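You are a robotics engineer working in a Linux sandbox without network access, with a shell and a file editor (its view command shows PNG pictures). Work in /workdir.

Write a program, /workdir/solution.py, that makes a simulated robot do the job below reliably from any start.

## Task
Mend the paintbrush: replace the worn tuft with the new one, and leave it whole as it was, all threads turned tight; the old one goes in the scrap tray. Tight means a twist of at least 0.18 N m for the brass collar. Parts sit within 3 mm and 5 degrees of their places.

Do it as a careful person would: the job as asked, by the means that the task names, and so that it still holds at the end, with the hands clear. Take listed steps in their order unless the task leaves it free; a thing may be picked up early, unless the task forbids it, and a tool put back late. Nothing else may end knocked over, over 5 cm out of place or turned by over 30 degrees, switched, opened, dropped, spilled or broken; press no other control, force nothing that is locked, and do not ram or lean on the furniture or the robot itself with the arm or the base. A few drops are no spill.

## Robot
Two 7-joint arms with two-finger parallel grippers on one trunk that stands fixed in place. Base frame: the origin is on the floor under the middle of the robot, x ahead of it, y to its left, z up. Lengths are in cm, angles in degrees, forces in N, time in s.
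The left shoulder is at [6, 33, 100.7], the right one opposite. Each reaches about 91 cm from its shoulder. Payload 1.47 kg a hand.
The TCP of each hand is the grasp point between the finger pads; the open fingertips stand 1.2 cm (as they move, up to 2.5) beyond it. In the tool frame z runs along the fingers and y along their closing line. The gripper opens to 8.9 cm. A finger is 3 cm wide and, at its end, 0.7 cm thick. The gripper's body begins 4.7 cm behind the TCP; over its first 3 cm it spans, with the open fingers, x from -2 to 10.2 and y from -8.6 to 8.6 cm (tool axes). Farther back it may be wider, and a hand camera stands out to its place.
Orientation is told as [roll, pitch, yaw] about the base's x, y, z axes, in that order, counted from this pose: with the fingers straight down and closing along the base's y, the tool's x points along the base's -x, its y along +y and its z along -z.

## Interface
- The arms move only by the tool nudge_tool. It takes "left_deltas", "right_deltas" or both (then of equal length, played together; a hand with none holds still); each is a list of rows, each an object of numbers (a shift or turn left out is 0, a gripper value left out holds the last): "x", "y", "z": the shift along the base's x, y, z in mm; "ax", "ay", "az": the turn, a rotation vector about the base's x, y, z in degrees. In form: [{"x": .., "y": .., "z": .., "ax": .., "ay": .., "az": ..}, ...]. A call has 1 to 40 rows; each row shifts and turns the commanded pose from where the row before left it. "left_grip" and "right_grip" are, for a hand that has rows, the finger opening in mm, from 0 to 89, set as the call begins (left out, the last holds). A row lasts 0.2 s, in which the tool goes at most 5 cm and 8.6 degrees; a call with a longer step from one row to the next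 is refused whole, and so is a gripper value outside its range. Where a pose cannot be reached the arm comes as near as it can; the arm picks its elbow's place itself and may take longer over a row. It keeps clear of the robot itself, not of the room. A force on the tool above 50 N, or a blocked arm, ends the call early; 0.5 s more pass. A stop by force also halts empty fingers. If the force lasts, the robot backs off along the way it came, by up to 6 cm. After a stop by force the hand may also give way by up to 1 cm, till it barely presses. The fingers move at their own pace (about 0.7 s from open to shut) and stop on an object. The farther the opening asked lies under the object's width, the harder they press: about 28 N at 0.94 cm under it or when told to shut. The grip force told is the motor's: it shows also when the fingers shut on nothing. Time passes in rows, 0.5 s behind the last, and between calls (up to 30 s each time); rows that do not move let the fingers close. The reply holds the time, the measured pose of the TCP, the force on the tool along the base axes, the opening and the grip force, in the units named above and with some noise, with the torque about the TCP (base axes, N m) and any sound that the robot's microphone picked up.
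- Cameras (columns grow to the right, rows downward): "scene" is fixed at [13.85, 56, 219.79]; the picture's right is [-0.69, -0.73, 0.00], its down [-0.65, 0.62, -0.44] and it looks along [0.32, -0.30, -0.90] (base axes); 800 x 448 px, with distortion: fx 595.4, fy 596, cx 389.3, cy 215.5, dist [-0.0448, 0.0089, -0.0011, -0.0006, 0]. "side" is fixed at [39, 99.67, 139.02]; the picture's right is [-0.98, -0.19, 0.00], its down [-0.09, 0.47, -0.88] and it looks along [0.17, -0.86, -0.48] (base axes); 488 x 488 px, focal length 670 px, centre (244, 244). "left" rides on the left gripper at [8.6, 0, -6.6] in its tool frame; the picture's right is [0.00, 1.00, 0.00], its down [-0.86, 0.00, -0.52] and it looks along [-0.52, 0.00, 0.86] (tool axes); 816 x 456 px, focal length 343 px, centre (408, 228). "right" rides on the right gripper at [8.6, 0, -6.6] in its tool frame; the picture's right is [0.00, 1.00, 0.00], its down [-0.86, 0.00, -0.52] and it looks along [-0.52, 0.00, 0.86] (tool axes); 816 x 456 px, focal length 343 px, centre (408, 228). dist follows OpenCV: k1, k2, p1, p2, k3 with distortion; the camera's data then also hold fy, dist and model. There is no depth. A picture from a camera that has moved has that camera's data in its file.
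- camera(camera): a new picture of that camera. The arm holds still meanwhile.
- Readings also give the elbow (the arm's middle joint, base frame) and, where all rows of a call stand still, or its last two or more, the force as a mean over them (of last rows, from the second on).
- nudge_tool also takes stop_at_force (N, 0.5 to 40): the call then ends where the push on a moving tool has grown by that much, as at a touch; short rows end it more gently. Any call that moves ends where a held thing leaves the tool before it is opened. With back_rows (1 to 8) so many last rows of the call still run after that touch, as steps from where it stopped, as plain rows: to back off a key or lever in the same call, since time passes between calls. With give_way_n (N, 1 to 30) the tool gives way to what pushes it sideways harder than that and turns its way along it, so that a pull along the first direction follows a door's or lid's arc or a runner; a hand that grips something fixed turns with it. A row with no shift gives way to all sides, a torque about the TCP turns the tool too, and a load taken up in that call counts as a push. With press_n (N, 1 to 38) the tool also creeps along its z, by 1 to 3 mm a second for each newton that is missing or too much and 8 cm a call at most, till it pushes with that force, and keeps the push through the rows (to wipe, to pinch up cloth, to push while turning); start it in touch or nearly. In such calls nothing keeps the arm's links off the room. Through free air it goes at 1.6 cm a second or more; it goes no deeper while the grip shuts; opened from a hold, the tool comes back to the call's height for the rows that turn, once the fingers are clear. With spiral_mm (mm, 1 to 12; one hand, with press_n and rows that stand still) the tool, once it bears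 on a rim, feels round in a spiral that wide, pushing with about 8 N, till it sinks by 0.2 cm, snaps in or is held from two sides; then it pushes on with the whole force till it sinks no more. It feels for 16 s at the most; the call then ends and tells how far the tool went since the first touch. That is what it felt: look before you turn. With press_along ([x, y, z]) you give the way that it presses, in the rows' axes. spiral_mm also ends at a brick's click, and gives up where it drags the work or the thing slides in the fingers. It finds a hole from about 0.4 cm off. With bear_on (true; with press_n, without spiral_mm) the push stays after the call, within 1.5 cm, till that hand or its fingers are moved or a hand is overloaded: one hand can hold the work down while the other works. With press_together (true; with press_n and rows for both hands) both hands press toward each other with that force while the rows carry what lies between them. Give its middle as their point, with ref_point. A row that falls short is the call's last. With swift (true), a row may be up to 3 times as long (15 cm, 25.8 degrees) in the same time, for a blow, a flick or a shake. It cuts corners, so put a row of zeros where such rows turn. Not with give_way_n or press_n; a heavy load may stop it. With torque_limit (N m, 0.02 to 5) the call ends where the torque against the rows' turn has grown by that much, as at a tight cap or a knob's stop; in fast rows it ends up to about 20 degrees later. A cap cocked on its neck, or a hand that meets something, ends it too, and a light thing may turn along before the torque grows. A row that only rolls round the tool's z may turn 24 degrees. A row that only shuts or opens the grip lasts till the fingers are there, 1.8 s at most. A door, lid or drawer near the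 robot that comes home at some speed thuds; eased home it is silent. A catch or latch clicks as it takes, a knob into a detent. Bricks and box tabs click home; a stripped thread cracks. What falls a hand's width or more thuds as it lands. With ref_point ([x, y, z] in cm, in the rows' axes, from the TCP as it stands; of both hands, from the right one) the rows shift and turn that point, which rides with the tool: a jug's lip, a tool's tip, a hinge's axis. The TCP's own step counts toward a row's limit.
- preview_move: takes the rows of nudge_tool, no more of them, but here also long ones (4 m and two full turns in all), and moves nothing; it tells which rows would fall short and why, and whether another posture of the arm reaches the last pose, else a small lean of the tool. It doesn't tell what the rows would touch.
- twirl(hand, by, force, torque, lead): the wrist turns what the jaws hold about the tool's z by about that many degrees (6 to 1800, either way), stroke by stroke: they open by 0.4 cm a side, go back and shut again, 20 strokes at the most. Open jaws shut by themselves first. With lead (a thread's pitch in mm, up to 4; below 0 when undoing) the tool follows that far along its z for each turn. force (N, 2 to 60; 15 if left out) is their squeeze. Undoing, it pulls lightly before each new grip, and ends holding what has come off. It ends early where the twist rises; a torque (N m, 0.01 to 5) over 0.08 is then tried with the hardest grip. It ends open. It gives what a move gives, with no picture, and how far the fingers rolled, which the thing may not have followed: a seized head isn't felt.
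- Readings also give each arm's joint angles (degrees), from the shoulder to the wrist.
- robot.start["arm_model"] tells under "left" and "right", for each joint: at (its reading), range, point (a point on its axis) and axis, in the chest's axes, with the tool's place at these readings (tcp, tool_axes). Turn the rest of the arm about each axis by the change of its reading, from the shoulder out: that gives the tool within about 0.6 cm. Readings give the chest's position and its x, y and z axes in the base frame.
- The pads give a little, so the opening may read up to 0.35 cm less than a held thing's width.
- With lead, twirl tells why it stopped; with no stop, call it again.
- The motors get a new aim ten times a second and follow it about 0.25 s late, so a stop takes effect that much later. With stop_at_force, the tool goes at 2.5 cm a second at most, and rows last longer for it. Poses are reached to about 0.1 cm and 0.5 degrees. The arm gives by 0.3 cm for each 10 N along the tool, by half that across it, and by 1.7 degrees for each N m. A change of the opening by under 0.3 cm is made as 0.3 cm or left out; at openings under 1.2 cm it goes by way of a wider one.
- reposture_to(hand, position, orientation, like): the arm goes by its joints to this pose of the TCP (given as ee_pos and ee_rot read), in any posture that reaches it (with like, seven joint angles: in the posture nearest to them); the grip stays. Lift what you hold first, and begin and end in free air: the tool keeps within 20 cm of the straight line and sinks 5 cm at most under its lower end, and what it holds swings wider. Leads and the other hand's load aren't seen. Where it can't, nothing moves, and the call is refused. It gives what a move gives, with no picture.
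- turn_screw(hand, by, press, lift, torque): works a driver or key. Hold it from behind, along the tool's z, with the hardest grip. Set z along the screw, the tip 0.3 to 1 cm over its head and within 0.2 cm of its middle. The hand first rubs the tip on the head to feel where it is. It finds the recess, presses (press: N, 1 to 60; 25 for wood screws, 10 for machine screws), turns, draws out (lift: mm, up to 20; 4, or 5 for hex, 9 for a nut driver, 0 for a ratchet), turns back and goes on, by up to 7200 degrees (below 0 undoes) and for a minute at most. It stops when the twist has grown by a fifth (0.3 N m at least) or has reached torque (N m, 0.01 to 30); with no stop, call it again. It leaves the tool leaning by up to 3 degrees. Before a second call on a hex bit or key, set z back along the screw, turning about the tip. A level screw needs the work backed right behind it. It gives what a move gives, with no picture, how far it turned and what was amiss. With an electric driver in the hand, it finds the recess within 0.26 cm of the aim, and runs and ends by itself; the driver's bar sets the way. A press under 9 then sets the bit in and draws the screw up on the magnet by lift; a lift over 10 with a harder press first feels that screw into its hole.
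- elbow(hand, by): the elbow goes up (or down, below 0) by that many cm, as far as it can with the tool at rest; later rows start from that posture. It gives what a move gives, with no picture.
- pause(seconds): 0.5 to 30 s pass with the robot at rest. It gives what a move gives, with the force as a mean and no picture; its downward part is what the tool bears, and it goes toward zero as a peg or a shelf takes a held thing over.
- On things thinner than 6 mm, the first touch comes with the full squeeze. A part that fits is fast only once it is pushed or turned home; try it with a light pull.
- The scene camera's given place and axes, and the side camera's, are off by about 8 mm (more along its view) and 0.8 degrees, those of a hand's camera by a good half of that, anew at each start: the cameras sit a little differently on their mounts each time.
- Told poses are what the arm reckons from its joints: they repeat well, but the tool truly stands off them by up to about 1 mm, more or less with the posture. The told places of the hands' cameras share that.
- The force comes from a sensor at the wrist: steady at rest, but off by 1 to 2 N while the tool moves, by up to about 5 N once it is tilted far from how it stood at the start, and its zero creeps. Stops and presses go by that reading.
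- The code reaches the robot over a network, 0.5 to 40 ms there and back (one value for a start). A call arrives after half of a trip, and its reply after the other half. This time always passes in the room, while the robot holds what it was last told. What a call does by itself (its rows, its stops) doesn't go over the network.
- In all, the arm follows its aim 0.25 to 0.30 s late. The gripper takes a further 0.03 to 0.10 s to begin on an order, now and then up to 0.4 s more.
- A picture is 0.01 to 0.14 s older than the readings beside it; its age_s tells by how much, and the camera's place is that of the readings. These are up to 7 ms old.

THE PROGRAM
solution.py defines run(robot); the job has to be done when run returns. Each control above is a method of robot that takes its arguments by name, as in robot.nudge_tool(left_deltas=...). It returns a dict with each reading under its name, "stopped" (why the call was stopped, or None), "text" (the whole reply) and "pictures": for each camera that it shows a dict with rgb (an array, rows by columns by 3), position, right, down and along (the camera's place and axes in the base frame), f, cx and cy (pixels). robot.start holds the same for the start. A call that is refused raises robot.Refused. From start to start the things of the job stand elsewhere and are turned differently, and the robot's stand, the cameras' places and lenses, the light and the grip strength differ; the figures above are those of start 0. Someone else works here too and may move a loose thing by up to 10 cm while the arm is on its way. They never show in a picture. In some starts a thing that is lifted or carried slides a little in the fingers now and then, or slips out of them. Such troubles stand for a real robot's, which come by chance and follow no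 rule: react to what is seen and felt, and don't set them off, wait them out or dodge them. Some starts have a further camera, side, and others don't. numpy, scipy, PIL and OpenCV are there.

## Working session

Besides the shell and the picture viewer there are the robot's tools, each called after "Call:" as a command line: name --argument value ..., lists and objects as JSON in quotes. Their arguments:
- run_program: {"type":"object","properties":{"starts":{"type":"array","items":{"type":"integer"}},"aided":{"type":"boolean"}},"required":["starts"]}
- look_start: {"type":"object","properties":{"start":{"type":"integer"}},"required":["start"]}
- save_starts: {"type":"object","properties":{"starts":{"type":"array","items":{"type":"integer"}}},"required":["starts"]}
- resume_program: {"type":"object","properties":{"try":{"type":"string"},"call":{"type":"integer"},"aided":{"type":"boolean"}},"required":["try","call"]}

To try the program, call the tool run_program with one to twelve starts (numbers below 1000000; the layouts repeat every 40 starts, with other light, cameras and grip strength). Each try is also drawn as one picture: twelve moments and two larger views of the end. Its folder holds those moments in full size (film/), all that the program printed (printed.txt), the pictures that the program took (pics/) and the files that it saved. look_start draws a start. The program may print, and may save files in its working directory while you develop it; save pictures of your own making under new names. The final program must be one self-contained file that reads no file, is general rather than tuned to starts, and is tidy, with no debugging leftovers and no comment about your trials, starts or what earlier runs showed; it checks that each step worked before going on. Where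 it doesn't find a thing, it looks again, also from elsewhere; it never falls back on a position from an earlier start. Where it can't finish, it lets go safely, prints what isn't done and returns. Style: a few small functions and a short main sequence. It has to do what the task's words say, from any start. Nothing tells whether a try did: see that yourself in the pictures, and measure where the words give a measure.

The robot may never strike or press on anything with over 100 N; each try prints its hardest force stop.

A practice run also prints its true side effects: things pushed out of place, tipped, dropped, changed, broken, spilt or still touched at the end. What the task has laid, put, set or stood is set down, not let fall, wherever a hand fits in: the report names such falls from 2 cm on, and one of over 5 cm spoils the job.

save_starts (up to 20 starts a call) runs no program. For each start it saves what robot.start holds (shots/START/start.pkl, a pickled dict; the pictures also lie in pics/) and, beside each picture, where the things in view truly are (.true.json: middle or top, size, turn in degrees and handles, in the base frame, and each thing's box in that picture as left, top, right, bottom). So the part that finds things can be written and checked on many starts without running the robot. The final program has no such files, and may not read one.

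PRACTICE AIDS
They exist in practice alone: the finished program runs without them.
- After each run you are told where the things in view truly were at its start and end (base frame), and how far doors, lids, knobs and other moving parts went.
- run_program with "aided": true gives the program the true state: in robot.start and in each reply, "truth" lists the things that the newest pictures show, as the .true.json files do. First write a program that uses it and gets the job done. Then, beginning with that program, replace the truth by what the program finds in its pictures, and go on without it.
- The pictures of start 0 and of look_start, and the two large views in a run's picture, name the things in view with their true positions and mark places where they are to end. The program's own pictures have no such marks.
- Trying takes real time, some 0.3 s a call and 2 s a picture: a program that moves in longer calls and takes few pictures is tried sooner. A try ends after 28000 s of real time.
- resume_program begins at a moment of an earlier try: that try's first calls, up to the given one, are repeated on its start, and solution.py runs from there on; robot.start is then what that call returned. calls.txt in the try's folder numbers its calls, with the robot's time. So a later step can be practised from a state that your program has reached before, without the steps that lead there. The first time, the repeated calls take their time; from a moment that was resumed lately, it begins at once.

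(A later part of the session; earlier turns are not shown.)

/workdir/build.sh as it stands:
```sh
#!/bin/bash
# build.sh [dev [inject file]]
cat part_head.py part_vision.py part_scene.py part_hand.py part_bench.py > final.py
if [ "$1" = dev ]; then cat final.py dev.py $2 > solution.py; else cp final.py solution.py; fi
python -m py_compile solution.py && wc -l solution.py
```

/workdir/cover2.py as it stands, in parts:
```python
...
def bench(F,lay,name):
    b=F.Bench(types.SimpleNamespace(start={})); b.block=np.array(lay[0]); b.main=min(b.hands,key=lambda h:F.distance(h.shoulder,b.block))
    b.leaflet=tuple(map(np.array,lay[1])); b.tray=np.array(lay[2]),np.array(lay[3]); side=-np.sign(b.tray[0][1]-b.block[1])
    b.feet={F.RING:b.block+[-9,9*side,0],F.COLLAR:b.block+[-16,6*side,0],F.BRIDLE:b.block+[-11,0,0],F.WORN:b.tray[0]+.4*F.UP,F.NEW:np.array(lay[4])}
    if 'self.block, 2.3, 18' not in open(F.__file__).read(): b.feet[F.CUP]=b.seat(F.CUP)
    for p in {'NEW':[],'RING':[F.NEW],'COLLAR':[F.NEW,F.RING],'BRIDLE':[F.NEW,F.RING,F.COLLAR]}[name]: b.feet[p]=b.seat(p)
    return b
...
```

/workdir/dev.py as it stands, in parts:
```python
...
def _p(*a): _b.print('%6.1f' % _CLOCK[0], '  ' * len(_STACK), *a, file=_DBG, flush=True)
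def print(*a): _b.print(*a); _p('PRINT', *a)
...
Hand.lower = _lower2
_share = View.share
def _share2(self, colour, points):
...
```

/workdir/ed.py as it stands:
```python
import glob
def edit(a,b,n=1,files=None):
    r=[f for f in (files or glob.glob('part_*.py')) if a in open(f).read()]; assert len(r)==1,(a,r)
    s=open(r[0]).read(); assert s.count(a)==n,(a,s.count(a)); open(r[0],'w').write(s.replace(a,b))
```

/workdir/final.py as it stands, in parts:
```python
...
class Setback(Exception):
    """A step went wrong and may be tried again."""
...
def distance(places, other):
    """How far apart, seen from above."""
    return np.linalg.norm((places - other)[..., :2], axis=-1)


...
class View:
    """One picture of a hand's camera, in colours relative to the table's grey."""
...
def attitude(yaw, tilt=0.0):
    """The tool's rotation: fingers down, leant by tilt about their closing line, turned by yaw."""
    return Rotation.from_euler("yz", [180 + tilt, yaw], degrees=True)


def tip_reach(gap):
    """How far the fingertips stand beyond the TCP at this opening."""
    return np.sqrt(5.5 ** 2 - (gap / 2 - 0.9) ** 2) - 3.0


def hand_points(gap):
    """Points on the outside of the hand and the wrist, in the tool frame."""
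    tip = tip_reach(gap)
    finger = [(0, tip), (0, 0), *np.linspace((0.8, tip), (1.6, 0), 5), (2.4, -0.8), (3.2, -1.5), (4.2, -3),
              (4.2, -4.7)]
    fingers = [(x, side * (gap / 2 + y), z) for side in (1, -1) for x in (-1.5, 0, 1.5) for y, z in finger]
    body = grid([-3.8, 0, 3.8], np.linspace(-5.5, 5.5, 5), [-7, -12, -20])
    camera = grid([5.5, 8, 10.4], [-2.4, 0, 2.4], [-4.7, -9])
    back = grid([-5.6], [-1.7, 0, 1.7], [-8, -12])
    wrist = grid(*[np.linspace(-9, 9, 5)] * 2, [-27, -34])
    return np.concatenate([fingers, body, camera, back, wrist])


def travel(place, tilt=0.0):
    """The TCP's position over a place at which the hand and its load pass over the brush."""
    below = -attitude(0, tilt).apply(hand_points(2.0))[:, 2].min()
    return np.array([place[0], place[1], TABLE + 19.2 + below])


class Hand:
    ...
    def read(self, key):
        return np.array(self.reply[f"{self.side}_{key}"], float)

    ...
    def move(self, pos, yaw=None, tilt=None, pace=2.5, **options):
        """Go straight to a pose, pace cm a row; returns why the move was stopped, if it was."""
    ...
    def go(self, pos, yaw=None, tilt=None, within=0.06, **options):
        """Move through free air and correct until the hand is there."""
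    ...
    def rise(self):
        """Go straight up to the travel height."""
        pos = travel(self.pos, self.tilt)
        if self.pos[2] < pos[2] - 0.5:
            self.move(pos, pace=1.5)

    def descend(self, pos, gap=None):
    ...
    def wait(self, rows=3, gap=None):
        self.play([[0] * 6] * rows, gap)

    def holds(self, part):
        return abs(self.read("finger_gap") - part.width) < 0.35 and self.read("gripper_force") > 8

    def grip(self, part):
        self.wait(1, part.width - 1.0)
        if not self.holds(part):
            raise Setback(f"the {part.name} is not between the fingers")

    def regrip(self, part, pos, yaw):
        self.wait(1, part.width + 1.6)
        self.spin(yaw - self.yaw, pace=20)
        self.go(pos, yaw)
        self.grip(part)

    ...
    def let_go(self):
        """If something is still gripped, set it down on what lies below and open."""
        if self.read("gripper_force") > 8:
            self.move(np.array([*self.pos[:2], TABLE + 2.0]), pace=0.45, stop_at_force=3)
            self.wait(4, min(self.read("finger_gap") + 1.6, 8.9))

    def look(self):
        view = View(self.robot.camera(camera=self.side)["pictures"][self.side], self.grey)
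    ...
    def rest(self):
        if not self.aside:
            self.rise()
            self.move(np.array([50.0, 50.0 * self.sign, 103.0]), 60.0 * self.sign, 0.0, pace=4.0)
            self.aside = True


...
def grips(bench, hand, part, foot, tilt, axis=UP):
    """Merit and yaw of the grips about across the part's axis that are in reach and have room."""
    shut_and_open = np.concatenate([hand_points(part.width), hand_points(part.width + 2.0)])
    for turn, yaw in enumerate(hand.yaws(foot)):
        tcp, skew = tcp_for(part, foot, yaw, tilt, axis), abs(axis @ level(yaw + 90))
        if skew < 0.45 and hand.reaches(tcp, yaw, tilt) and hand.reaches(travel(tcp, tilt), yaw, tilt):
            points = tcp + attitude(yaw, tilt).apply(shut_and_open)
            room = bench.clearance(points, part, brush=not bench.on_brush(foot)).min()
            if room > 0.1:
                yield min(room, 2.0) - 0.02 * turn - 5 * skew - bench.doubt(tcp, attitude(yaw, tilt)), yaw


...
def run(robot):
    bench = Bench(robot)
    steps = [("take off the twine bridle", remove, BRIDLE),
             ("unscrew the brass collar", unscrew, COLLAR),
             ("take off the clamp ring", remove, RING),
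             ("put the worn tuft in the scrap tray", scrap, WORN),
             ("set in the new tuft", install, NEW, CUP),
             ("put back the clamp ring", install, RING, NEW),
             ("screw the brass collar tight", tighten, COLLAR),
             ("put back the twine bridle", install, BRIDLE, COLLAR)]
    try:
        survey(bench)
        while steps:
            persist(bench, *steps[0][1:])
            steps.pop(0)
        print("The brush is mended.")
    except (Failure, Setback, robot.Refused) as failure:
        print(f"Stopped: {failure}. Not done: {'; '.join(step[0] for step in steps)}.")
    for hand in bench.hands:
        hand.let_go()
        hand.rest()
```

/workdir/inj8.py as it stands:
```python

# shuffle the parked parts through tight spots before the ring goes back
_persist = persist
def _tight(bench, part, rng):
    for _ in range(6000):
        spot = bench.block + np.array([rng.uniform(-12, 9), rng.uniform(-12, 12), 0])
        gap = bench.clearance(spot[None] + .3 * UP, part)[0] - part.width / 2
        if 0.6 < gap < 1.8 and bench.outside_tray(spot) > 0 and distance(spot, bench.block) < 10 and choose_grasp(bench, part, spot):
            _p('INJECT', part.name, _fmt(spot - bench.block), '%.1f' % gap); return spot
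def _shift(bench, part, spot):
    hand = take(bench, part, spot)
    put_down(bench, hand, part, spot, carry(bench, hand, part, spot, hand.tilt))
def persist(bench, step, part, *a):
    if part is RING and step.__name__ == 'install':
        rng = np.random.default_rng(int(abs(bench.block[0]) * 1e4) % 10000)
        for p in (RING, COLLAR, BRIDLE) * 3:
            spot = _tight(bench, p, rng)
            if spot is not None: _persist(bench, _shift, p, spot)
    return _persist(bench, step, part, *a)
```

```bash
cd /workdir && python brief.py 053 | cut -c1-250; grep -n "TEXT" runs/053_start2049/debug.txt | cut -c1-400; grep -n -B32 -A22 "out of reach" runs/053_start2049/debug.txt | cut -c1-190
```

```text
start2003 999.9  PRINT The brus | low .28 | tw ['0.39'] | lllllllllr12r12rrl-12l-12r12r12l-12l-12l12l12r-12r-12l-12lr-12 | {'grey': 0.92, 'seated': 1.1, 'ivory': 0.98, 'blue': 0.66, 'fit': 1.58} (0.34, 0.74, 'new tuft') (0.62, 0.55, 'handle')
      257.0 < choose_grasp clamp ring [72.18, -2.89, 74.0] = None
      257.0 < choose_grasp clamp ring [71.84, -3.41, 74.0] = None
      257.0 < choose_grasp clamp ring [57.96, -2.25, 74.0] = None
      257.0 INJECT clamp ring [-6.56, 6.6, 0.0] 1.5
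      302.5 INJECT brass collar [2.07, 8.3, 0.0] 1.2
      324.9 TEXT ['stopped in row 6 (left hand): the held thing left the tool; the commanded pose is now the measured one'] [56.06, -8.02, 84.38] [29.3, 42.9, 14.4, 76.9, -11.1
      324.9 PRINT Trying again: the brass collar slipped out.
      400.4 < choose_grasp twine bridle [71.34, 5.71, 74.0] = None
      400.4 INJECT twine bridle [6.09, -6.31, 0.0] 1.1
      468.2 INJECT clamp ring [-6.39, 6.6, 0.0] 1.4
start2026 1014.3  PRINT The brus | low  | tw ['0.4'] | rrrrrrr-12r-12r12r12l-12l-12rrrrl12l12r-12r-12r12r12rr-12l12 | {'grey': 0.97, 'seated': 1.17, 'ivory': 0.9, 'blue': 0.76, 'fit': 1.56} (0.35, 0.78, 'new tuft') (0.67, 0.59, 'twine bridle')
      251.6 INJECT clamp ring [-7.13, 3.44, 0.0] 1.5
      291.6 INJECT brass collar [1.68, -8.73, 0.0] 1.7
      333.5 < choose_grasp twine bridle [70.78, -2.52, 74.0] = None
      333.5 INJECT twine bridle [-3.78, -8.12, 0.0] 1.6
      381.7 INJECT clamp ring [2.22, 9.17, 0.0] 1.8
      455.7 < choose_grasp brass collar [73.04, -7.27, 74.0] = None
      455.7 INJECT brass collar [-7.33, -5.36, 0.0] 0.7
      488.4 TEXT ['stopped in row 7 (right hand): the held thing left the tool; the commanded pose is now the measured one'] [66.59, -17.83, 85.76] [33.9, 39.1, -26.8, 84.1, 19
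      488.4 PRINT Trying again: the brass collar slipped out.
      538.6 < seen_at brass collar [69.38, -18.9, 74.0] 1.40 = None true [66.3, -23.1] 74.0 tilt 0 col 0.05 edge 0.18
start2033 1019.9  PRINT The brus | low .35 | tw ['0.38'] | rrrrrrrrrrr12r12rrrl-12l-12rrl-24l-24r12r-12r | {'grey': 0.97, 'seated': 1.18, 'ivory': 0.97, 'blue': 0.72, 'fit': 1.57} (0.38, 0.76, 'worn tuft') (0.62, 0.56, 'brass collar')
      145.2 TEXT ['stopped in row 4 (right hand): the held thing left the tool; the commanded pose is now the measured one'] [60.05, -4.12, 95.66] [31.6, 28.8, -4.7, 79.9, 2.4,
      145.2 PRINT Trying again: the brass collar slipped out.
      342.4 INJECT clamp ring [4.97, -7.4, 0.0] 1.0
      387.3 INJECT brass collar [-6.99, -4.96, 0.0] 0.6
      430.1 < choose_grasp twine bridle [68.53, -4.64, 74.0] = None
      430.1 INJECT twine bridle [-8.6, 1.39, 0.0] 1.5
      469.5 < choose_grasp clamp ring [67.18, -8.13, 74.0] = None
      469.5 < choose_grasp clamp ring [68.68, -1.78, 74.0] = None
      469.5 < choose_grasp clamp ring [66.7, -0.51, 74.0] = None
      469.5 INJECT clamp ring [7.19, 5.35, 0.0] 1.6
start2039 983.8  PRINT The brus | low .67 .24 | tw ['0.39'] | lllr-12r-12r-12l12l12lllr-12r-12l12l12l12l12r-12r-12lll12l12r-12ll12 | {'grey': 0.99, 'seated': 1.19, 'ivory': 0.97, 'blue': 0.72, 'fit': 1.52} (0.39, 0.77, 'new tuft') (0.64, 0.59, 'brass
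      290.4 < choose_grasp clamp ring [58.36, -2.17, 74.0] = None
      290.4 INJECT clamp ring [4.63, -7.99, 0.0] 1.5
      349.6 < choose_grasp brass collar [71.74, 6.89, 74.0] = None
      349.6 INJECT brass collar [7.11, 4.81, 0.0] 1.1
      403.7 INJECT twine bridle [-6.46, 4.74, 0.0] 1.1
      421.5 < seen_at twine bridle [53.91, 0.94, 74.0] 1.40 = None true [48.7, -7.6] 74.0 tilt 0 col 0.00 edge 0.09
      421.5 PRINT Trying again: the twine bridle is not where it was.
      490.9 INJECT clamp ring [3.63, -7.52, 0.0] 0.9
      537.5 < choose_grasp brass collar [71.9, -2.95, 74.0] = None
      537.5 INJECT brass collar [-7.3, -5.78, 0.0] 1.4
start2047 958.0  PRINT The brus | low  | tw ['0.37'] | llrlrrllllrrl-12l-12llrrl-12l-12llrl-12r-12 | {'grey': 0.92, 'seated': 1.03, 'ivory': 0.91, 'blue': 0.75} (0.29, 0.74, 'new tuft') (0.47, 0.51, 'twine bridle')
      297.9 INJECT clamp ring [6.19, -7.43, 0.0] 1.8
      349.0 INJECT brass collar [-7.23, 6.19, 0.0] 1.4
      395.3 INJECT twine bridle [6.12, 5.28, 0.0] 0.8
      435.0 < choose_grasp clamp ring [64.6, -6.28, 74.0] = None
      435.0 INJECT clamp ring [5.78, -6.89, 0.0] 1.1
      481.4 INJECT brass collar [-7.81, -1.55, 0.0] 1.8
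      524.1 INJECT twine bridle [-7.04, 5.7, 0.0] 1.8
      567.9 < choose_grasp clamp ring [56.89, 8.51, 74.0] = None
      567.9 INJECT clamp ring [6.38, -4.43, 0.0] 0.8
      618.4 INJECT brass collar [-7.33, -1.94, 0.0] 1.3
start2049 1139.9  PRINT Stopped: | low .76 | tw [] | lllllllllllllllllllllr-24r-24lllllllll | {'grey': 0.99, 'seated': 1.2, 'ivory': 0.93, 'blue': 0.74, 'fit': 1.57} (0.4, 0.77, 'worn tuft') (0.63, 0.62, 'brass collar')
      267.6 INJECT clamp ring [-7.48, -4.61, 0.0] 1.6
      309.8 INJECT brass collar [7.28, -3.08, 0.0] 1.2
      324.7 < seen_at brass collar [59.89, -1.18, 74.0] 1.40 = None true [51.0, -1.7] 74.0 tilt 0 col 0.00 edge 0.06
      324.7 PRINT Trying again: the brass collar is not where it was.
      394.4 INJECT twine bridle [-3.88, -8.24, 0.0] 1.7
      434.9 < choose_grasp clamp ring [67.48, 12.64, 74.0] = None
      434.9 INJECT clamp ring [6.16, 5.75, 0.0] 0.7
      475.5 INJECT brass collar [-9.09, 3.92, 0.0] 0.7
      517.1 < choose_grasp twine bridle [52.98, 9.98, 74.0] = None
      517.1 < choose_grasp twine bridle [66.44, 8.3, 74.0] = None
194: 760.5      TEXT ['stopped in row 4 (left hand): the force on the tool passed its limit at 50 N (the readings are from after the stop); the commanded pose is now the measured one'] [63.92, 3.38, 77.12] [23.9, 47.8, 3.9, 80.1, -2.2, 51.2, -10.8]
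197: 764.7      TEXT ['heard: thud, thud, thud'] [60.01, 11.56, 95.53] [-3.4, 24.4, 30.8, 90.4, -12.8, 68.3, -141.6]
152- 573.7    < seen_at  clamp ring [66.41, 16.75, 74.0] 1.40 = [66.21, 16.79, 74.0] true [66.4, 16.8] 74.0 tilt 0 col 0.77 edge 0.80
153- 583.5  < pick = left 
154- 586.9  > put_down  left clamp ring [63.45, 3.42, 74.0] [63.45, 3.42, 76.58]
155- 599.2    < lower clamp ring [63.45, 3.42, 76.58] 0.10
156- 603.3    < seen_at  clamp ring [63.45, 3.42, 74.0] 1.40 = [63.67, 3.2, 74.0] true [63.6, 3.3] 74.0 tilt 0 col 0.88 edge 0.85
157- 603.3  < put_down =  
158- 603.3  < choose_grasp  brass collar [51.83, 12.68, 74.0] = (left 28.04 0) 
159- 603.3  INJECT brass collar [-8.18, 1.7, 0.0] 0.9
160- 603.3  < choose_grasp  brass collar [51.83, 12.68, 74.0] = (left 28.04 0) 
161- 603.3  > pick  brass collar left 28.04 0
162- 607.4    < seen_at  brass collar [50.92, 14.89, 74.0] 1.40 = [50.76, 14.77, 74.0] true [50.8, 14.8] 74.0 tilt 0 col 0.84 edge 0.81
163- 616.8    < seen_at  brass collar [50.76, 14.77, 74.0] 1.40 = [50.94, 14.83, 74.0] true [50.8, 14.8] 74.0 tilt 0 col 0.70 edge 0.81
164- 626.6  < pick = left 
165- 627.6  > put_down  left brass collar [51.83, 12.68, 74.0] [51.83, 12.68, 76.98]
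166- 639.7    < lower brass collar [51.83, 12.68, 76.98] -0.06
167- 643.8    < seen_at  brass collar [51.83, 12.68, 74.0] 1.40 = [51.77, 12.56, 74.0] true [51.8, 12.6] 74.0 tilt 0 col 0.89 edge 0.81
168- 643.8  < put_down =  
169- 643.8  < choose_grasp  twine bridle [59.19, 3.03, 74.0] = (right -292.66 -24) 
170- 643.8  INJECT twine bridle [-0.81, -7.95, 0.0] 0.9
171- 643.8  < choose_grasp  twine bridle [59.19, 3.03, 74.0] = (right -292.66 -24) 
172- 643.8  > pick  twine bridle right -292.66 -24
173- 661.9    < calibrate (   ) [60.01, 10.98, 74.0] = ([0.15, -0.47, 0.61, 0.0, 0.0, 0.0] [60.03, 11.11, 74.0]) 
174- 665.4    < seen_at  twine bridle [54.67, 4.13, 74.0] 1.40 = [54.63, 3.99, 74.0] true [54.6, 4.0] 74.0 tilt 0 col 0.63 edge 0.69
175- 675.1    < seen_at  twine bridle [54.63, 3.99, 74.0] 1.40 = [54.59, 4.11, 74.0] true [54.6, 4.0] 74.0 tilt 0 col 0.90 edge 0.72
176- 681.9  < pick = right 
177- 684.4  > put_down  right twine bridle [59.19, 3.03, 74.0] [58.93, 2.5, 77.0]
178- 695.3    < lower twine bridle [58.93, 2.5, 77.0] 0.01
179- 699.4    < seen_at  twine bridle [59.19, 3.03, 74.0] 1.40 = [59.19, 2.99, 74.0] true [59.1, 3.0] 74.0 tilt 0 col 0.73 edge 0.70
180- 699.4  < put_down =  
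181- 699.4  > install  clamp ring new tuft
182- 699.4    < choose_grasp  clamp ring [60.01, 10.98, 85.7] = None 
183- 699.4    < choose_grasp  clamp ring [50.01, 3.98, 74.0] = None 
184: 699.4  PRINT Trying again: the clamp ring is out of reach.
185- 699.4  > recover  clamp ring
186- 702.8    > search_fallen  clamp ring [58.9, 2.47, 96.14]
187- 735.7      < fit_pose clamp ring [63.61, 3.38, 74.0] =  true [63.6, 3.3, 74.4] tilt 0 yaw 16.0 fit 1.72 mid [63.66, 3.22, 74.51] lean 0
188- 735.7    < search_fallen = ([63.66, 3.22, 74.0] [0.0, 0.0, 1.0]) 
189- 735.7  > install  clamp ring new tuft
190- 735.7    < choose_grasp  clamp ring [60.01, 10.98, 85.7] = (left 142.69 0) 
191- 735.7    > pick  clamp ring left 142.69 0
192- 744.5      < seen_at  clamp ring [63.66, 3.22, 74.0] 1.40 = [63.68, 3.24, 74.0] true [63.6, 3.3] 74.0 tilt 0 col 0.89 edge 0.85
193- 756.0      < seen_at  clamp ring [63.68, 3.24, 74.0] 1.40 = [63.54, 3.36, 74.0] true [63.6, 3.3] 74.0 tilt 0 col 0.85 edge 0.81
194- 760.5      TEXT ['stopped in row 4 (left hand): the force on the tool passed its limit at 50 N (the readings are from after the stop); the commanded pose is now the measured one'] [63.9
195- 760.5    < pick = left 
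196- 760.5    > put_on  left clamp ring new tuft
197- 764.7      TEXT ['heard: thud, thud, thud'] [60.01, 11.56, 95.53] [-3.4, 24.4, 30.8, 90.4, -12.8, 68.3, -141.6]
198- 766.2      < seen_at  new tuft [60.01, 10.98, 84.5] = None true [43.6, 4.9] -0.9 tilt 96 col 0.00 edge 0.72
199- 766.2  PRINT Trying again: the new tuft is not in its place.
200- 766.2  > recover  clamp ring
201- 766.2    > park  left clamp ring
202- 770.4      share grey 1.00
203- 770.4      > put_down  left clamp ring [50.01, 3.98, 74.0] [50.01, 3.98, 76.58]
204- 782.4        < lower clamp ring [50.01, 3.98, 76.58] 0.76
205- 786.5        < seen_at  clamp ring [50.01, 3.98, 74.0] 1.40 = [49.81, 3.74, 74.0] true [49.8, 3.8] 74.0 tilt 0 col 0.85 edge 0.84
206- 786.5      < put_down =  
```

```bash
cd /workdir && awk '$2>742 && $2<768' runs/053_start2049/calls.txt; cat > solution.py <<'EOF'
import numpy as np
def run(robot):
    s = robot.start
    print({k: v for k, v in s.items() if k.startswith("left")})
    for cam in ("scene", "side", "left"):
        try: robot.camera(camera=cam)
        except Exception as e: print(cam, e)
    for i in range(16):
        r = robot.nudge_tool(left_deltas=[{"z": 5.0}], stop_at_force=8)
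        print(r["left_ee_pos"], r["left_contact_force"], r["left_ft_torque"], bool(r["stopped"]))
        if r["stopped"]: break
    for cam in ("scene", "side", "left"):
        try: robot.camera(camera=cam)
        except Exception as e: print(cam, e)
EOF
```

```text
421 744.5 s nudge_tool
422 744.6 s camera
423 745.5 s nudge_tool
424 746.3 s nudge_tool
425 747.0 s nudge_tool
426 754.5 s nudge_tool
427 755.2 s nudge_tool
428 756.0 s nudge_tool
429 756.0 s camera
430 756.9 s nudge_tool
431 758.2 s nudge_tool
432 759.4 s nudge_tool
433 760.5 s nudge_tool
434 764.7 s nudge_tool
435 765.5 s nudge_tool
436 766.2 s nudge_tool
437 766.3 s camera
```

Call:
resume_program --try "053_start2049" --call 432

```text
start 2049: the program ran to its end; ended at 761 s after 7 calls; force stops 0; side effects: mop ring is still touched; picture: runs/054_start2049/film.png
truly, at the start (base frame, cm): new tuft middle [67.5, 13.0, 77.7], turned 5.0 degrees; twine bridle middle [60.0, 11.0, 87.9], turned -90.0 degrees; brass collar middle [60.0, 11.0, 85.8], turned -90.0 degrees; worn tuft middle [60.0, 11.0, 88.2], turned -90.0 degrees; scrap tray top [55.7, 23.7, 74.4], turned -63.0 degrees; scrap tray middle [55.7, 23.7, 75.3], turned -63.0 degrees; paintbrush handle middle [60.0, 11.0, 79.9], turned -90.0 degrees; madder red t-shirt middle [48.2, 60.4, 76.6], its own corners (two of the hem, then the upper outer ends) [[50.0, 59.7, 74.1], [46.6, 65.5, 74.1], [44.4, 69.1, 74.5], [54.8, 53.1, 74.1]], the middle of its top edge [48.1, 71.9, 74.1], 24% lying open; brush stock middle [51.1, -33.0, 75.1], turned -90.0 degrees; short cane middle [68.7, -22.8, 77.8], turned -90.0 degrees
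truly, at the end (base frame, cm): new tuft middle [60.0, 11.0, 88.2], turned -168.0 degrees; clamp ring middle [64.3, 3.9, 74.5], turned 14.0 degrees; twine bridle middle [59.1, 3.0, 74.9], turned -161.0 degrees; brass collar middle [51.8, 12.6, 75.1], turned 126.0 degrees; worn tuft middle [55.5, 23.9, 78.1], turned -76.0 degrees; scrap tray top [55.7, 23.7, 74.4], turned -63.0 degrees; paintbrush handle middle [60.0, 11.0, 79.9], turned -90.0 degrees; paintbrush leaflet middle [83.8, 12.1, 87.3], turned -92.0 degrees; scrap tray middle [55.7, 23.7, 75.3], turned -63.0 degrees; short cane middle [68.7, -22.8, 77.8], turned -90.0 degrees; locking peg middle [64.1, -26.9, 76.5], turned -90.0 degrees; short cane middle [68.7, -26.9, 77.8], turned -90.0 degrees; brush stock middle [51.1, -33.0, 75.1], turned -90.0 degrees; locking peg middle [64.1, -35.1, 76.5], turned -90.0 degrees; short cane middle [68.7, -39.2, 77.8], turned -90.0 degrees; brush yoke middle [52.0, -68.0, 74.5], turned -87.0 degrees
{'left_ee_pos': [64.12, 3.91, 76.87], 'left_ee_rot': [-0.3, 0.3, 143.0], 'left_contact_force': [6.7, 3.7, 0.3], 'left_mean force': [4.52, 2.68, 0.52], 'left_ft_torque': [0.12, -0.14, -0.17], 'left_finger_gap': 3.56, 'left_gripper_force': 23.7, 'left_joint angles': [24.8, 48.3, 2.6, 79.3, -2.8, 52.0, -8.8], 'left_elbow': [28.9, 22.2, 116.3], "left joints allow a turn about the tool's z of": [190.0, -210.0]}
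[64.12, 3.92, 76.87] [-0.1, -0.3, -0.1] [0.03, -0.03, -0.01] True
```

```bash
cd /workdir && python - <<'EOF'
from ed import edit
edit('''        """Go straight up to the travel height."""
        pos = travel(self.pos, self.tilt)
        if self.pos[2] < pos[2] - 0.5:
            self.move(pos, pace=1.5)
''','''        """Go straight up to the travel height; after a stop, loosen the fingers and go on gently."""
        pos = travel(self.pos, self.tilt)
        if self.pos[2] < pos[2] - 0.5 and self.move(pos, pace=1.5):
            self.loosen()
            self.go(travel(self.pos, self.tilt), within=0.5, stop_at_force=15)
''')
edit('''    def grip(self, part):
        self.wait(1, part.width - 1.0)
        if not self.holds(part):
            raise Setback(f"the {part.name} is not between the fingers")
''','''    def grip(self, part):
        before = self.pos
        self.wait(1, part.width - 1.0)
        if not self.holds(part) or distance(self.pos, before) > 0.45:
            self.loosen()
            raise Setback(f"the {part.name} is not squarely between the fingers")

    def loosen(self):
        self.wait(4, min(self.read("finger_gap") + 1.6, 8.9))
''')
edit('''            self.wait(4, min(self.read("finger_gap") + 1.6, 8.9))

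    def look''','''            self.loosen()

    def look''')
edit('''    fingers = [(x, side * (gap / 2 + y), z) for side in (1, -1) for x in (-1.5, 0, 1.5) for y, z in finger]
''','''    fingers = [(x, side * (gap / 2 + y), z)
               for side, x, (y, z) in product((1, -1), np.linspace(-1.5, 1.5, 5), finger)]
''')
edit('''    shut_and_open = np.concatenate([hand_points(part.width), hand_points(part.width + 2.0)])
''','''    closing = np.concatenate([hand_points(part.width + more) for more in (2.0, 1.0, 0.0)])
''')
edit("attitude(yaw, tilt).apply(shut_and_open)","attitude(yaw, tilt).apply(closing)")
edit('''    for hand in bench.hands:
        hand.let_go()
        hand.rest()
''','''    for hand in bench.hands:
        try:
            hand.let_go()
            hand.rest()
        except (Setback, robot.Refused) as failure:
            print(f"The {hand.side} hand is not clear: {failure}.")
''')
edit('''def tip_reach(gap):''','''def tip_reach(gap):''')
s=open('dev.py').read()
if '_grip2' not in s:
    s=s.replace("_share = View.share","""_grip = Hand.grip
def _grip2(self, part):
    b = self.pos; _grip(self, part); _p('grip', part.name, '%.2f' % distance(self.pos, b), self.read('contact_force'))
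Hand.grip = _grip2
_share = View.share""",1)
    open('dev.py','w').write(s)
EOF
./build.sh; awk 'length>110' final.py; python - <<'EOF'
import time,types,numpy as np
exec(open('/workdir/final.py').read())
t=time.time()
for i in range(1000): hand_points(3.6)
print(time.time()-t)
t=time.time()
for i in range(1000): travel(np.zeros(3),12)
print(time.time()-t)
EOF
```

```text
1016 solution.py
0.20058679580688477
0.2272627353668213
```

```bash
cd /workdir && ./build.sh dev inj8.py
```

```text
1125 solution.py
```

Call:
run_program --starts '[2049,2040,2017,2023,2029]' --aided true

```text
start 2049: the program ran to its end; ended at 824 s after 482 calls; force stops 0; side effects: none; picture: runs/055_start2049/film.png
truly, at the start (base frame, cm): new tuft middle [67.5, 13.0, 77.7], turned 5.0 degrees; twine bridle middle [60.0, 11.0, 87.9], turned -90.0 degrees; brass collar middle [60.0, 11.0, 85.8], turned -90.0 degrees; worn tuft middle [60.0, 11.0, 88.2], turned -90.0 degrees; scrap tray top [55.7, 23.7, 74.4], turned -63.0 degrees; scrap tray middle [55.7, 23.7, 75.3], turned -63.0 degrees; paintbrush handle middle [60.0, 11.0, 79.9], turned -90.0 degrees; madder red t-shirt middle [48.2, 60.4, 76.6], its own corners (two of the hem, then the upper outer ends) [[50.0, 59.7, 74.1], [46.6, 65.5, 74.1], [44.4, 69.1, 74.5], [54.8, 53.1, 74.1]], the middle of its top edge [48.1, 71.9, 74.1], 24% lying open; brush stock middle [51.1, -33.0, 75.1], turned -90.0 degrees; short cane middle [68.7, -22.8, 77.8], turned -90.0 degrees
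truly, at the end (base frame, cm): new tuft middle [60.0, 11.1, 88.2], turned -171.0 degrees; twine bridle middle [60.0, 11.1, 87.9], turned 161.0 degrees; brass collar middle [60.0, 11.0, 85.8], turned 56.0 degrees; worn tuft middle [55.6, 23.9, 78.1], turned -77.0 degrees; scrap tray top [55.7, 23.7, 74.4], turned -63.0 degrees; madder red t-shirt middle [48.2, 60.4, 76.6], its own corners (two of the hem, then the upper outer ends) [[50.0, 59.7, 74.1], [46.6, 65.5, 74.1], [44.4, 69.1, 74.5], [54.8, 53.1, 74.1]], the middle of its top edge [48.1, 71.9, 74.1], 24% lying open; locking peg middle [64.1, -35.1, 76.5], turned -90.0 degrees; brush stock middle [51.1, -33.0, 75.1], turned -90.0 degrees; short cane middle [68.7, -39.2, 77.8], turned -90.0 degrees; brush yoke middle [52.0, -68.0, 74.5], turned -87.0 degrees; short cane middle [68.7, -35.1, 77.8], turned -90.0 degrees; short cane middle [68.7, -31.0, 77.8], turned -90.0 degrees; locking peg middle [64.1, -26.9, 76.5], turned -90.0 degrees; short cane middle [68.7, -26.9, 77.8], turned -90.0 degrees; scrap tray middle [55.7, 23.7, 75.3], turned -63.0 degrees; rake brush leaflet middle [84.4, -50.0, 87.3], turned -90.0 degrees
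The brush is mended.

start 2040: the program ran to its end; ended at 953 s after 500 calls; force stops 0; side effects: none; picture: runs/055_start2040/film.png
truly, at the start (base frame, cm): new tuft middle [66.9, 18.0, 77.7], turned -177.0 degrees; twine bridle middle [65.0, 6.0, 87.9], turned -90.0 degrees; brass collar middle [65.0, 6.0, 85.8], turned -90.0 degrees; worn tuft middle [65.0, 6.0, 88.2], turned -90.0 degrees; scrap tray top [56.0, 24.0, 74.4], turned -59.0 degrees; scrap tray middle [56.0, 24.0, 75.3], turned -59.0 degrees; paintbrush handle middle [65.0, 6.0, 79.9], turned -90.0 degrees
truly, at the end (base frame, cm): new tuft middle [65.0, 6.0, 88.2], turned 70.0 degrees; twine bridle middle [65.0, 5.9, 87.9], turned -100.0 degrees; brass collar middle [65.0, 6.0, 85.8], turned 51.0 degrees; worn tuft middle [56.0, 24.2, 78.1], turned -75.0 degrees; scrap tray top [56.0, 24.0, 74.4], turned -59.0 degrees; madder red t-shirt middle [53.2, 55.4, 76.6], its own corners (two of the hem, then the upper outer ends) [[55.0, 54.7, 74.1], [51.6, 60.5, 74.1], [49.4, 64.1, 74.5], [59.8, 48.1, 74.1]], the middle of its top edge [53.1, 66.9, 74.1], 24% lying open; brush stock middle [56.1, -38.0, 75.1], turned -90.0 degrees; locking peg middle [69.1, -40.1, 76.5], turned -90.0 degrees; short cane middle [73.7, -44.2, 77.8], turned -90.0 degrees; short cane middle [73.7, -40.1, 77.8], turned -90.0 degrees; locking peg middle [69.1, -31.9, 76.5], turned -90.0 degrees; brush yoke middle [57.0, -73.0, 74.5], turned -87.0 degrees; short cane middle [73.7, -36.0, 77.8], turned -90.0 degrees; scrap tray middle [56.0, 24.0, 75.3], turned -59.0 degrees; short cane middle [73.7, -31.9, 77.8], turned -90.0 degrees; short cane middle [73.7, -27.8, 77.8], turned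 -90.0 degrees
The brush is mended.

start 2017: the program ran to its end; ended at 894 s after 537 calls; force stops 0; side effects: none; picture: runs/055_start2017/film.png
truly, at the start (base frame, cm): new tuft middle [57.6, -16.2, 77.7], turned 17.0 degrees; twine bridle middle [60.0, 6.0, 87.9], turned -90.0 degrees; brass collar middle [60.0, 6.0, 85.8], turned -90.0 degrees; worn tuft middle [60.0, 6.0, 88.2], turned -90.0 degrees; scrap tray top [56.4, 19.9, 74.4], turned -83.0 degrees; paintbrush handle middle [60.0, 6.0, 79.9], turned -90.0 degrees; scrap tray middle [56.4, 19.9, 75.3], turned -83.0 degrees
truly, at the end (base frame, cm): new tuft middle [60.0, 6.0, 88.2], turned 40.0 degrees; twine bridle middle [60.0, 6.0, 87.9], turned 152.0 degrees; brass collar middle [60.0, 6.0, 85.8], turned 131.0 degrees; worn tuft middle [56.3, 20.0, 78.1], turned -85.0 degrees; scrap tray top [56.4, 19.9, 74.4], turned -83.0 degrees; madder red t-shirt middle [48.2, 55.4, 76.6], its own corners (two of the hem, then the upper outer ends) [[50.0, 54.6, 74.1], [46.6, 60.5, 74.1], [44.4, 64.1, 74.5], [54.8, 48.1, 74.1]], the middle of its top edge [48.2, 66.9, 74.1], 24% lying open; brush stock middle [51.1, -38.0, 75.1], turned -90.0 degrees; locking peg middle [64.1, -40.1, 76.5], turned -90.0 degrees; short cane middle [68.7, -44.2, 77.8], turned -90.0 degrees; short cane middle [68.7, -40.1, 77.8], turned -90.0 degrees; locking peg middle [64.1, -31.9, 76.5], turned -90.0 degrees; short cane middle [68.7, -36.0, 77.8], turned -90.0 degrees; short cane middle [68.7, -31.9, 77.8], turned -90.0 degrees; brush yoke middle [52.0, -73.0, 74.5], turned -87.0 degrees; short cane middle [68.7, -27.8, 77.8], turned -90.0 degrees; rake brush leaflet middle [84.4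, -55.0, 87.3], turned -90.0 degrees
Trying again: the twine bridle is not where it was.
The brush is mended.

start 2023: the program ran to its end; ended at 809 s after 434 calls; force stops 0; side effects: none; picture: runs/055_start2023/film.png
truly, at the start (base frame, cm): new tuft middle [63.9, -18.7, 77.7], turned 132.0 degrees; twine bridle middle [60.0, -9.0, 87.9], turned -90.0 degrees; brass collar middle [60.0, -9.0, 85.8], turned -90.0 degrees; worn tuft middle [60.0, -9.0, 88.2], turned -90.0 degrees; scrap tray top [62.7, 8.9, 74.4], turned -69.0 degrees; paintbrush handle middle [60.0, -9.0, 79.9], turned -90.0 degrees; scrap tray middle [62.7, 8.9, 75.3], turned -69.0 degrees; madder red t-shirt middle [48.2, 40.4, 76.6], its own corners (two of the hem, then the upper outer ends) [[50.0, 39.7, 74.1], [46.6, 45.5, 74.1], [44.4, 49.1, 74.5], [54.8, 33.1, 74.1]], the middle of its top edge [48.2, 51.9, 74.1], 24% lying open
truly, at the end (base frame, cm): new tuft middle [60.0, -9.0, 88.2], turned -130.0 degrees; twine bridle middle [59.9, -9.0, 87.9], turned -83.0 degrees; brass collar middle [60.0, -9.0, 85.8], turned -95.0 degrees; worn tuft middle [62.5, 9.1, 78.1], turned -77.0 degrees; scrap tray top [62.7, 8.9, 74.4], turned -69.0 degrees; madder red t-shirt middle [48.2, 40.4, 76.6], its own corners (two of the hem, then the upper outer ends) [[50.0, 39.7, 74.1], [46.6, 45.5, 74.1], [44.4, 49.1, 74.5], [54.8, 33.1, 74.1]], the middle of its top edge [48.2, 51.9, 74.1], 24% lying open; brush stock middle [51.1, -53.0, 75.1], turned -90.0 degrees; locking peg middle [64.1, -46.9, 76.5], turned -90.0 degrees; locking peg middle [64.1, -55.1, 76.5], turned -90.0 degrees; short cane middle [68.7, -51.0, 77.8], turned -90.0 degrees; short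 cane middle [68.7, -46.9, 77.8], turned -90.0 degrees; short cane middle [68.7, -55.1, 77.8], turned -90.0 degrees; short cane middle [68.7, -42.8, 77.8], turned -90.0 degrees; short cane middle [68.7, -59.2, 77.8], turned -90.0 degrees; rake brush leaflet middle [84.4, -70.0, 87.3], turned -90.0 degrees
The brush is mended.

start 2029: the program ran to its end; ended at 893 s after 482 calls; force stops 0; side effects: none; picture: runs/055_start2029/film.png
truly, at the start (base frame, cm): new tuft middle [62.6, -20.5, 77.7], turned 159.0 degrees; twine bridle middle [60.0, 6.0, 87.9], turned -90.0 degrees; brass collar middle [60.0, 6.0, 85.8], turned -90.0 degrees; worn tuft middle [60.0, 6.0, 88.2], turned -90.0 degrees; scrap tray top [56.4, 20.9, 74.4], turned -103.0 degrees; paintbrush handle middle [60.0, 6.0, 79.9], turned -90.0 degrees; locking peg middle [64.1, -31.9, 76.5], turned -90.0 degrees; brush stock middle [51.1, -38.0, 75.1], turned -90.0 degrees; short cane middle [68.7, -27.8, 77.8], turned -90.0 degrees; short cane middle [68.7, -31.9, 77.8], turned -90.0 degrees; locking peg middle [64.1, -40.1, 76.5], turned -90.0 degrees; scrap tray middle [56.4, 20.9, 75.3], turned -103.0 degrees; short cane middle [68.7, -36.0, 77.8], turned -90.0 degrees; short cane middle [68.7, -40.1, 77.8], turned -90.0 degrees
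truly, at the end (base frame, cm): new tuft middle [60.0, 6.0, 88.2], turned -178.0 degrees; twine bridle middle [59.9, 6.0, 87.9], turned -22.0 degrees; brass collar middle [60.0, 6.0, 85.8], turned 103.0 degrees; worn tuft middle [56.2, 21.0, 78.1], turned -77.0 degrees; scrap tray top [56.4, 20.9, 74.4], turned -103.0 degrees; madder red t-shirt middle [48.2, 55.4, 76.6], its own corners (two of the hem, then the upper outer ends) [[50.0, 54.6, 74.1], [46.6, 60.5, 74.1], [44.4, 64.1, 74.5], [54.8, 48.1, 74.1]], the middle of its top edge [48.2, 66.9, 74.1], 24% lying open; brush stock middle [51.1, -38.0, 75.1], turned -90.0 degrees; locking peg middle [64.1, -40.1, 76.5], turned -90.0 degrees; short cane middle [68.7, -44.2, 77.8], turned -90.0 degrees; short cane middle [68.7, -40.1, 77.8], turned -90.0 degrees; locking peg middle [64.1, -31.9, 76.5], turned -90.0 degrees; short cane middle [68.7, -36.0, 77.8], turned -90.0 degrees; short cane middle [68.7, -31.9, 77.8], turned -90.0 degrees; brush yoke middle [52.0, -73.0, 74.5], turned -87.0 degrees; short cane middle [68.7, -27.8, 77.8], turned -90.0 degrees; rake brush leaflet middle [84.4, -55.0, 87.3], turned -90.0 degrees
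Trying again: the twine bridle is not where it was.
The brush is mended.
```

```bash
cd /workdir && cat runs/055*/debug.txt | grep " grip " | awk '{k=$3" "$4; v=$5; n[k]++; s[k]+=v; if(v>m[k])m[k]=v} END{for(k in n) print k,n[k],s[k]/n[k],m[k]}'; python brief.py 055 | grep -v "INJECT\|choose_grasp" | cut -c1-330; grep -h "lower new tuft" runs/05[35]*/debug.txt | awk '{print $NF}' | tr '\n' ' '
```

```text
clamp ring 21 0.0147619 0.08
brass collar 97 0.0261856 0.13
worn tuft 5 0.022 0.04
new tuft 5 0.024 0.05
twine bridle 22 0.0272727 0.26
start2017 891.1  PRINT The brus | low  | tw ['0.4'] | llll-12lllllllll-12l-12llllll12l12lll-12l12l | {'grey': 0.98, 'seated': 1.17, 'ivory': 0.87, 'blue': 0.73, 'fit': 1.58} (0.33, 0.65, 'brass collar') (0.59, 0.59, 'clamp ring')
      472.7 < seen_at twine bridle [66.15, 12.83, 74.0] 1.40 = None true [69.0, 8.7] 74.0 tilt 0 col 0.00 edge 0.10
      472.7 PRINT Trying again: the twine bridle is not where it was.
start2023 806.4  PRINT The brus | low .59 | tw ['0.36'] | rrr-12rr-12r-12rrrrrrrrr-12r-12r-12r-12r | {'grey': 0.98, 'seated': 1.14, 'ivory': 0.99, 'blue': 0.63} (0.3, 0.65, 'new tuft') (0.6, 0.59, 'twine bridle')
start2029 889.1  PRINT The brus | low -.22 | tw ['0.37'] | lllrlllllllr-12r-12lllllll-12ll-12 | {'grey': 1.0, 'seated': 1.22, 'ivory': 0.94, 'blue': 0.78, 'fit': 1.62} (0.35, 0.75, 'new tuft') (0.71, 0.59, 'twine bridle')
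      363.6 < seen_at twine bridle [48.92, 6.01, 74.0] 1.40 = None true [53.4, 11.4] 74.0 tilt 0 col 0.00 edge 0.08
      363.6 PRINT Trying again: the twine bridle is not where it was.
start2040 949.2  PRINT The brus | low  | tw ['0.4'] | llllllllllllr-24r-24l-24l-24llr-24r-24lr-12l-12 | {'grey': 0.91, 'seated': 1.16, 'ivory': 0.88, 'blue': 0.74} (0.37, 0.75, 'new tuft') (0.51, 0.6, 'new tuft')
start2049 821.1  PRINT The brus | low  | tw ['0.35'] | lllllllllll12l12lllllllll-12ll | {'grey': 1.0, 'seated': 1.23, 'ivory': 0.93, 'blue': 0.76} (0.25, 0.75, 'new tuft') (0.61, 0.61, 'brass collar')
0.01 -0.03 -0.03 -0.10 -0.07 0.00 0.07 -0.02 -0.04 0.08 0.00 
```

```bash
cd /workdir && ./build.sh dev
```

```text
1106 solution.py
```

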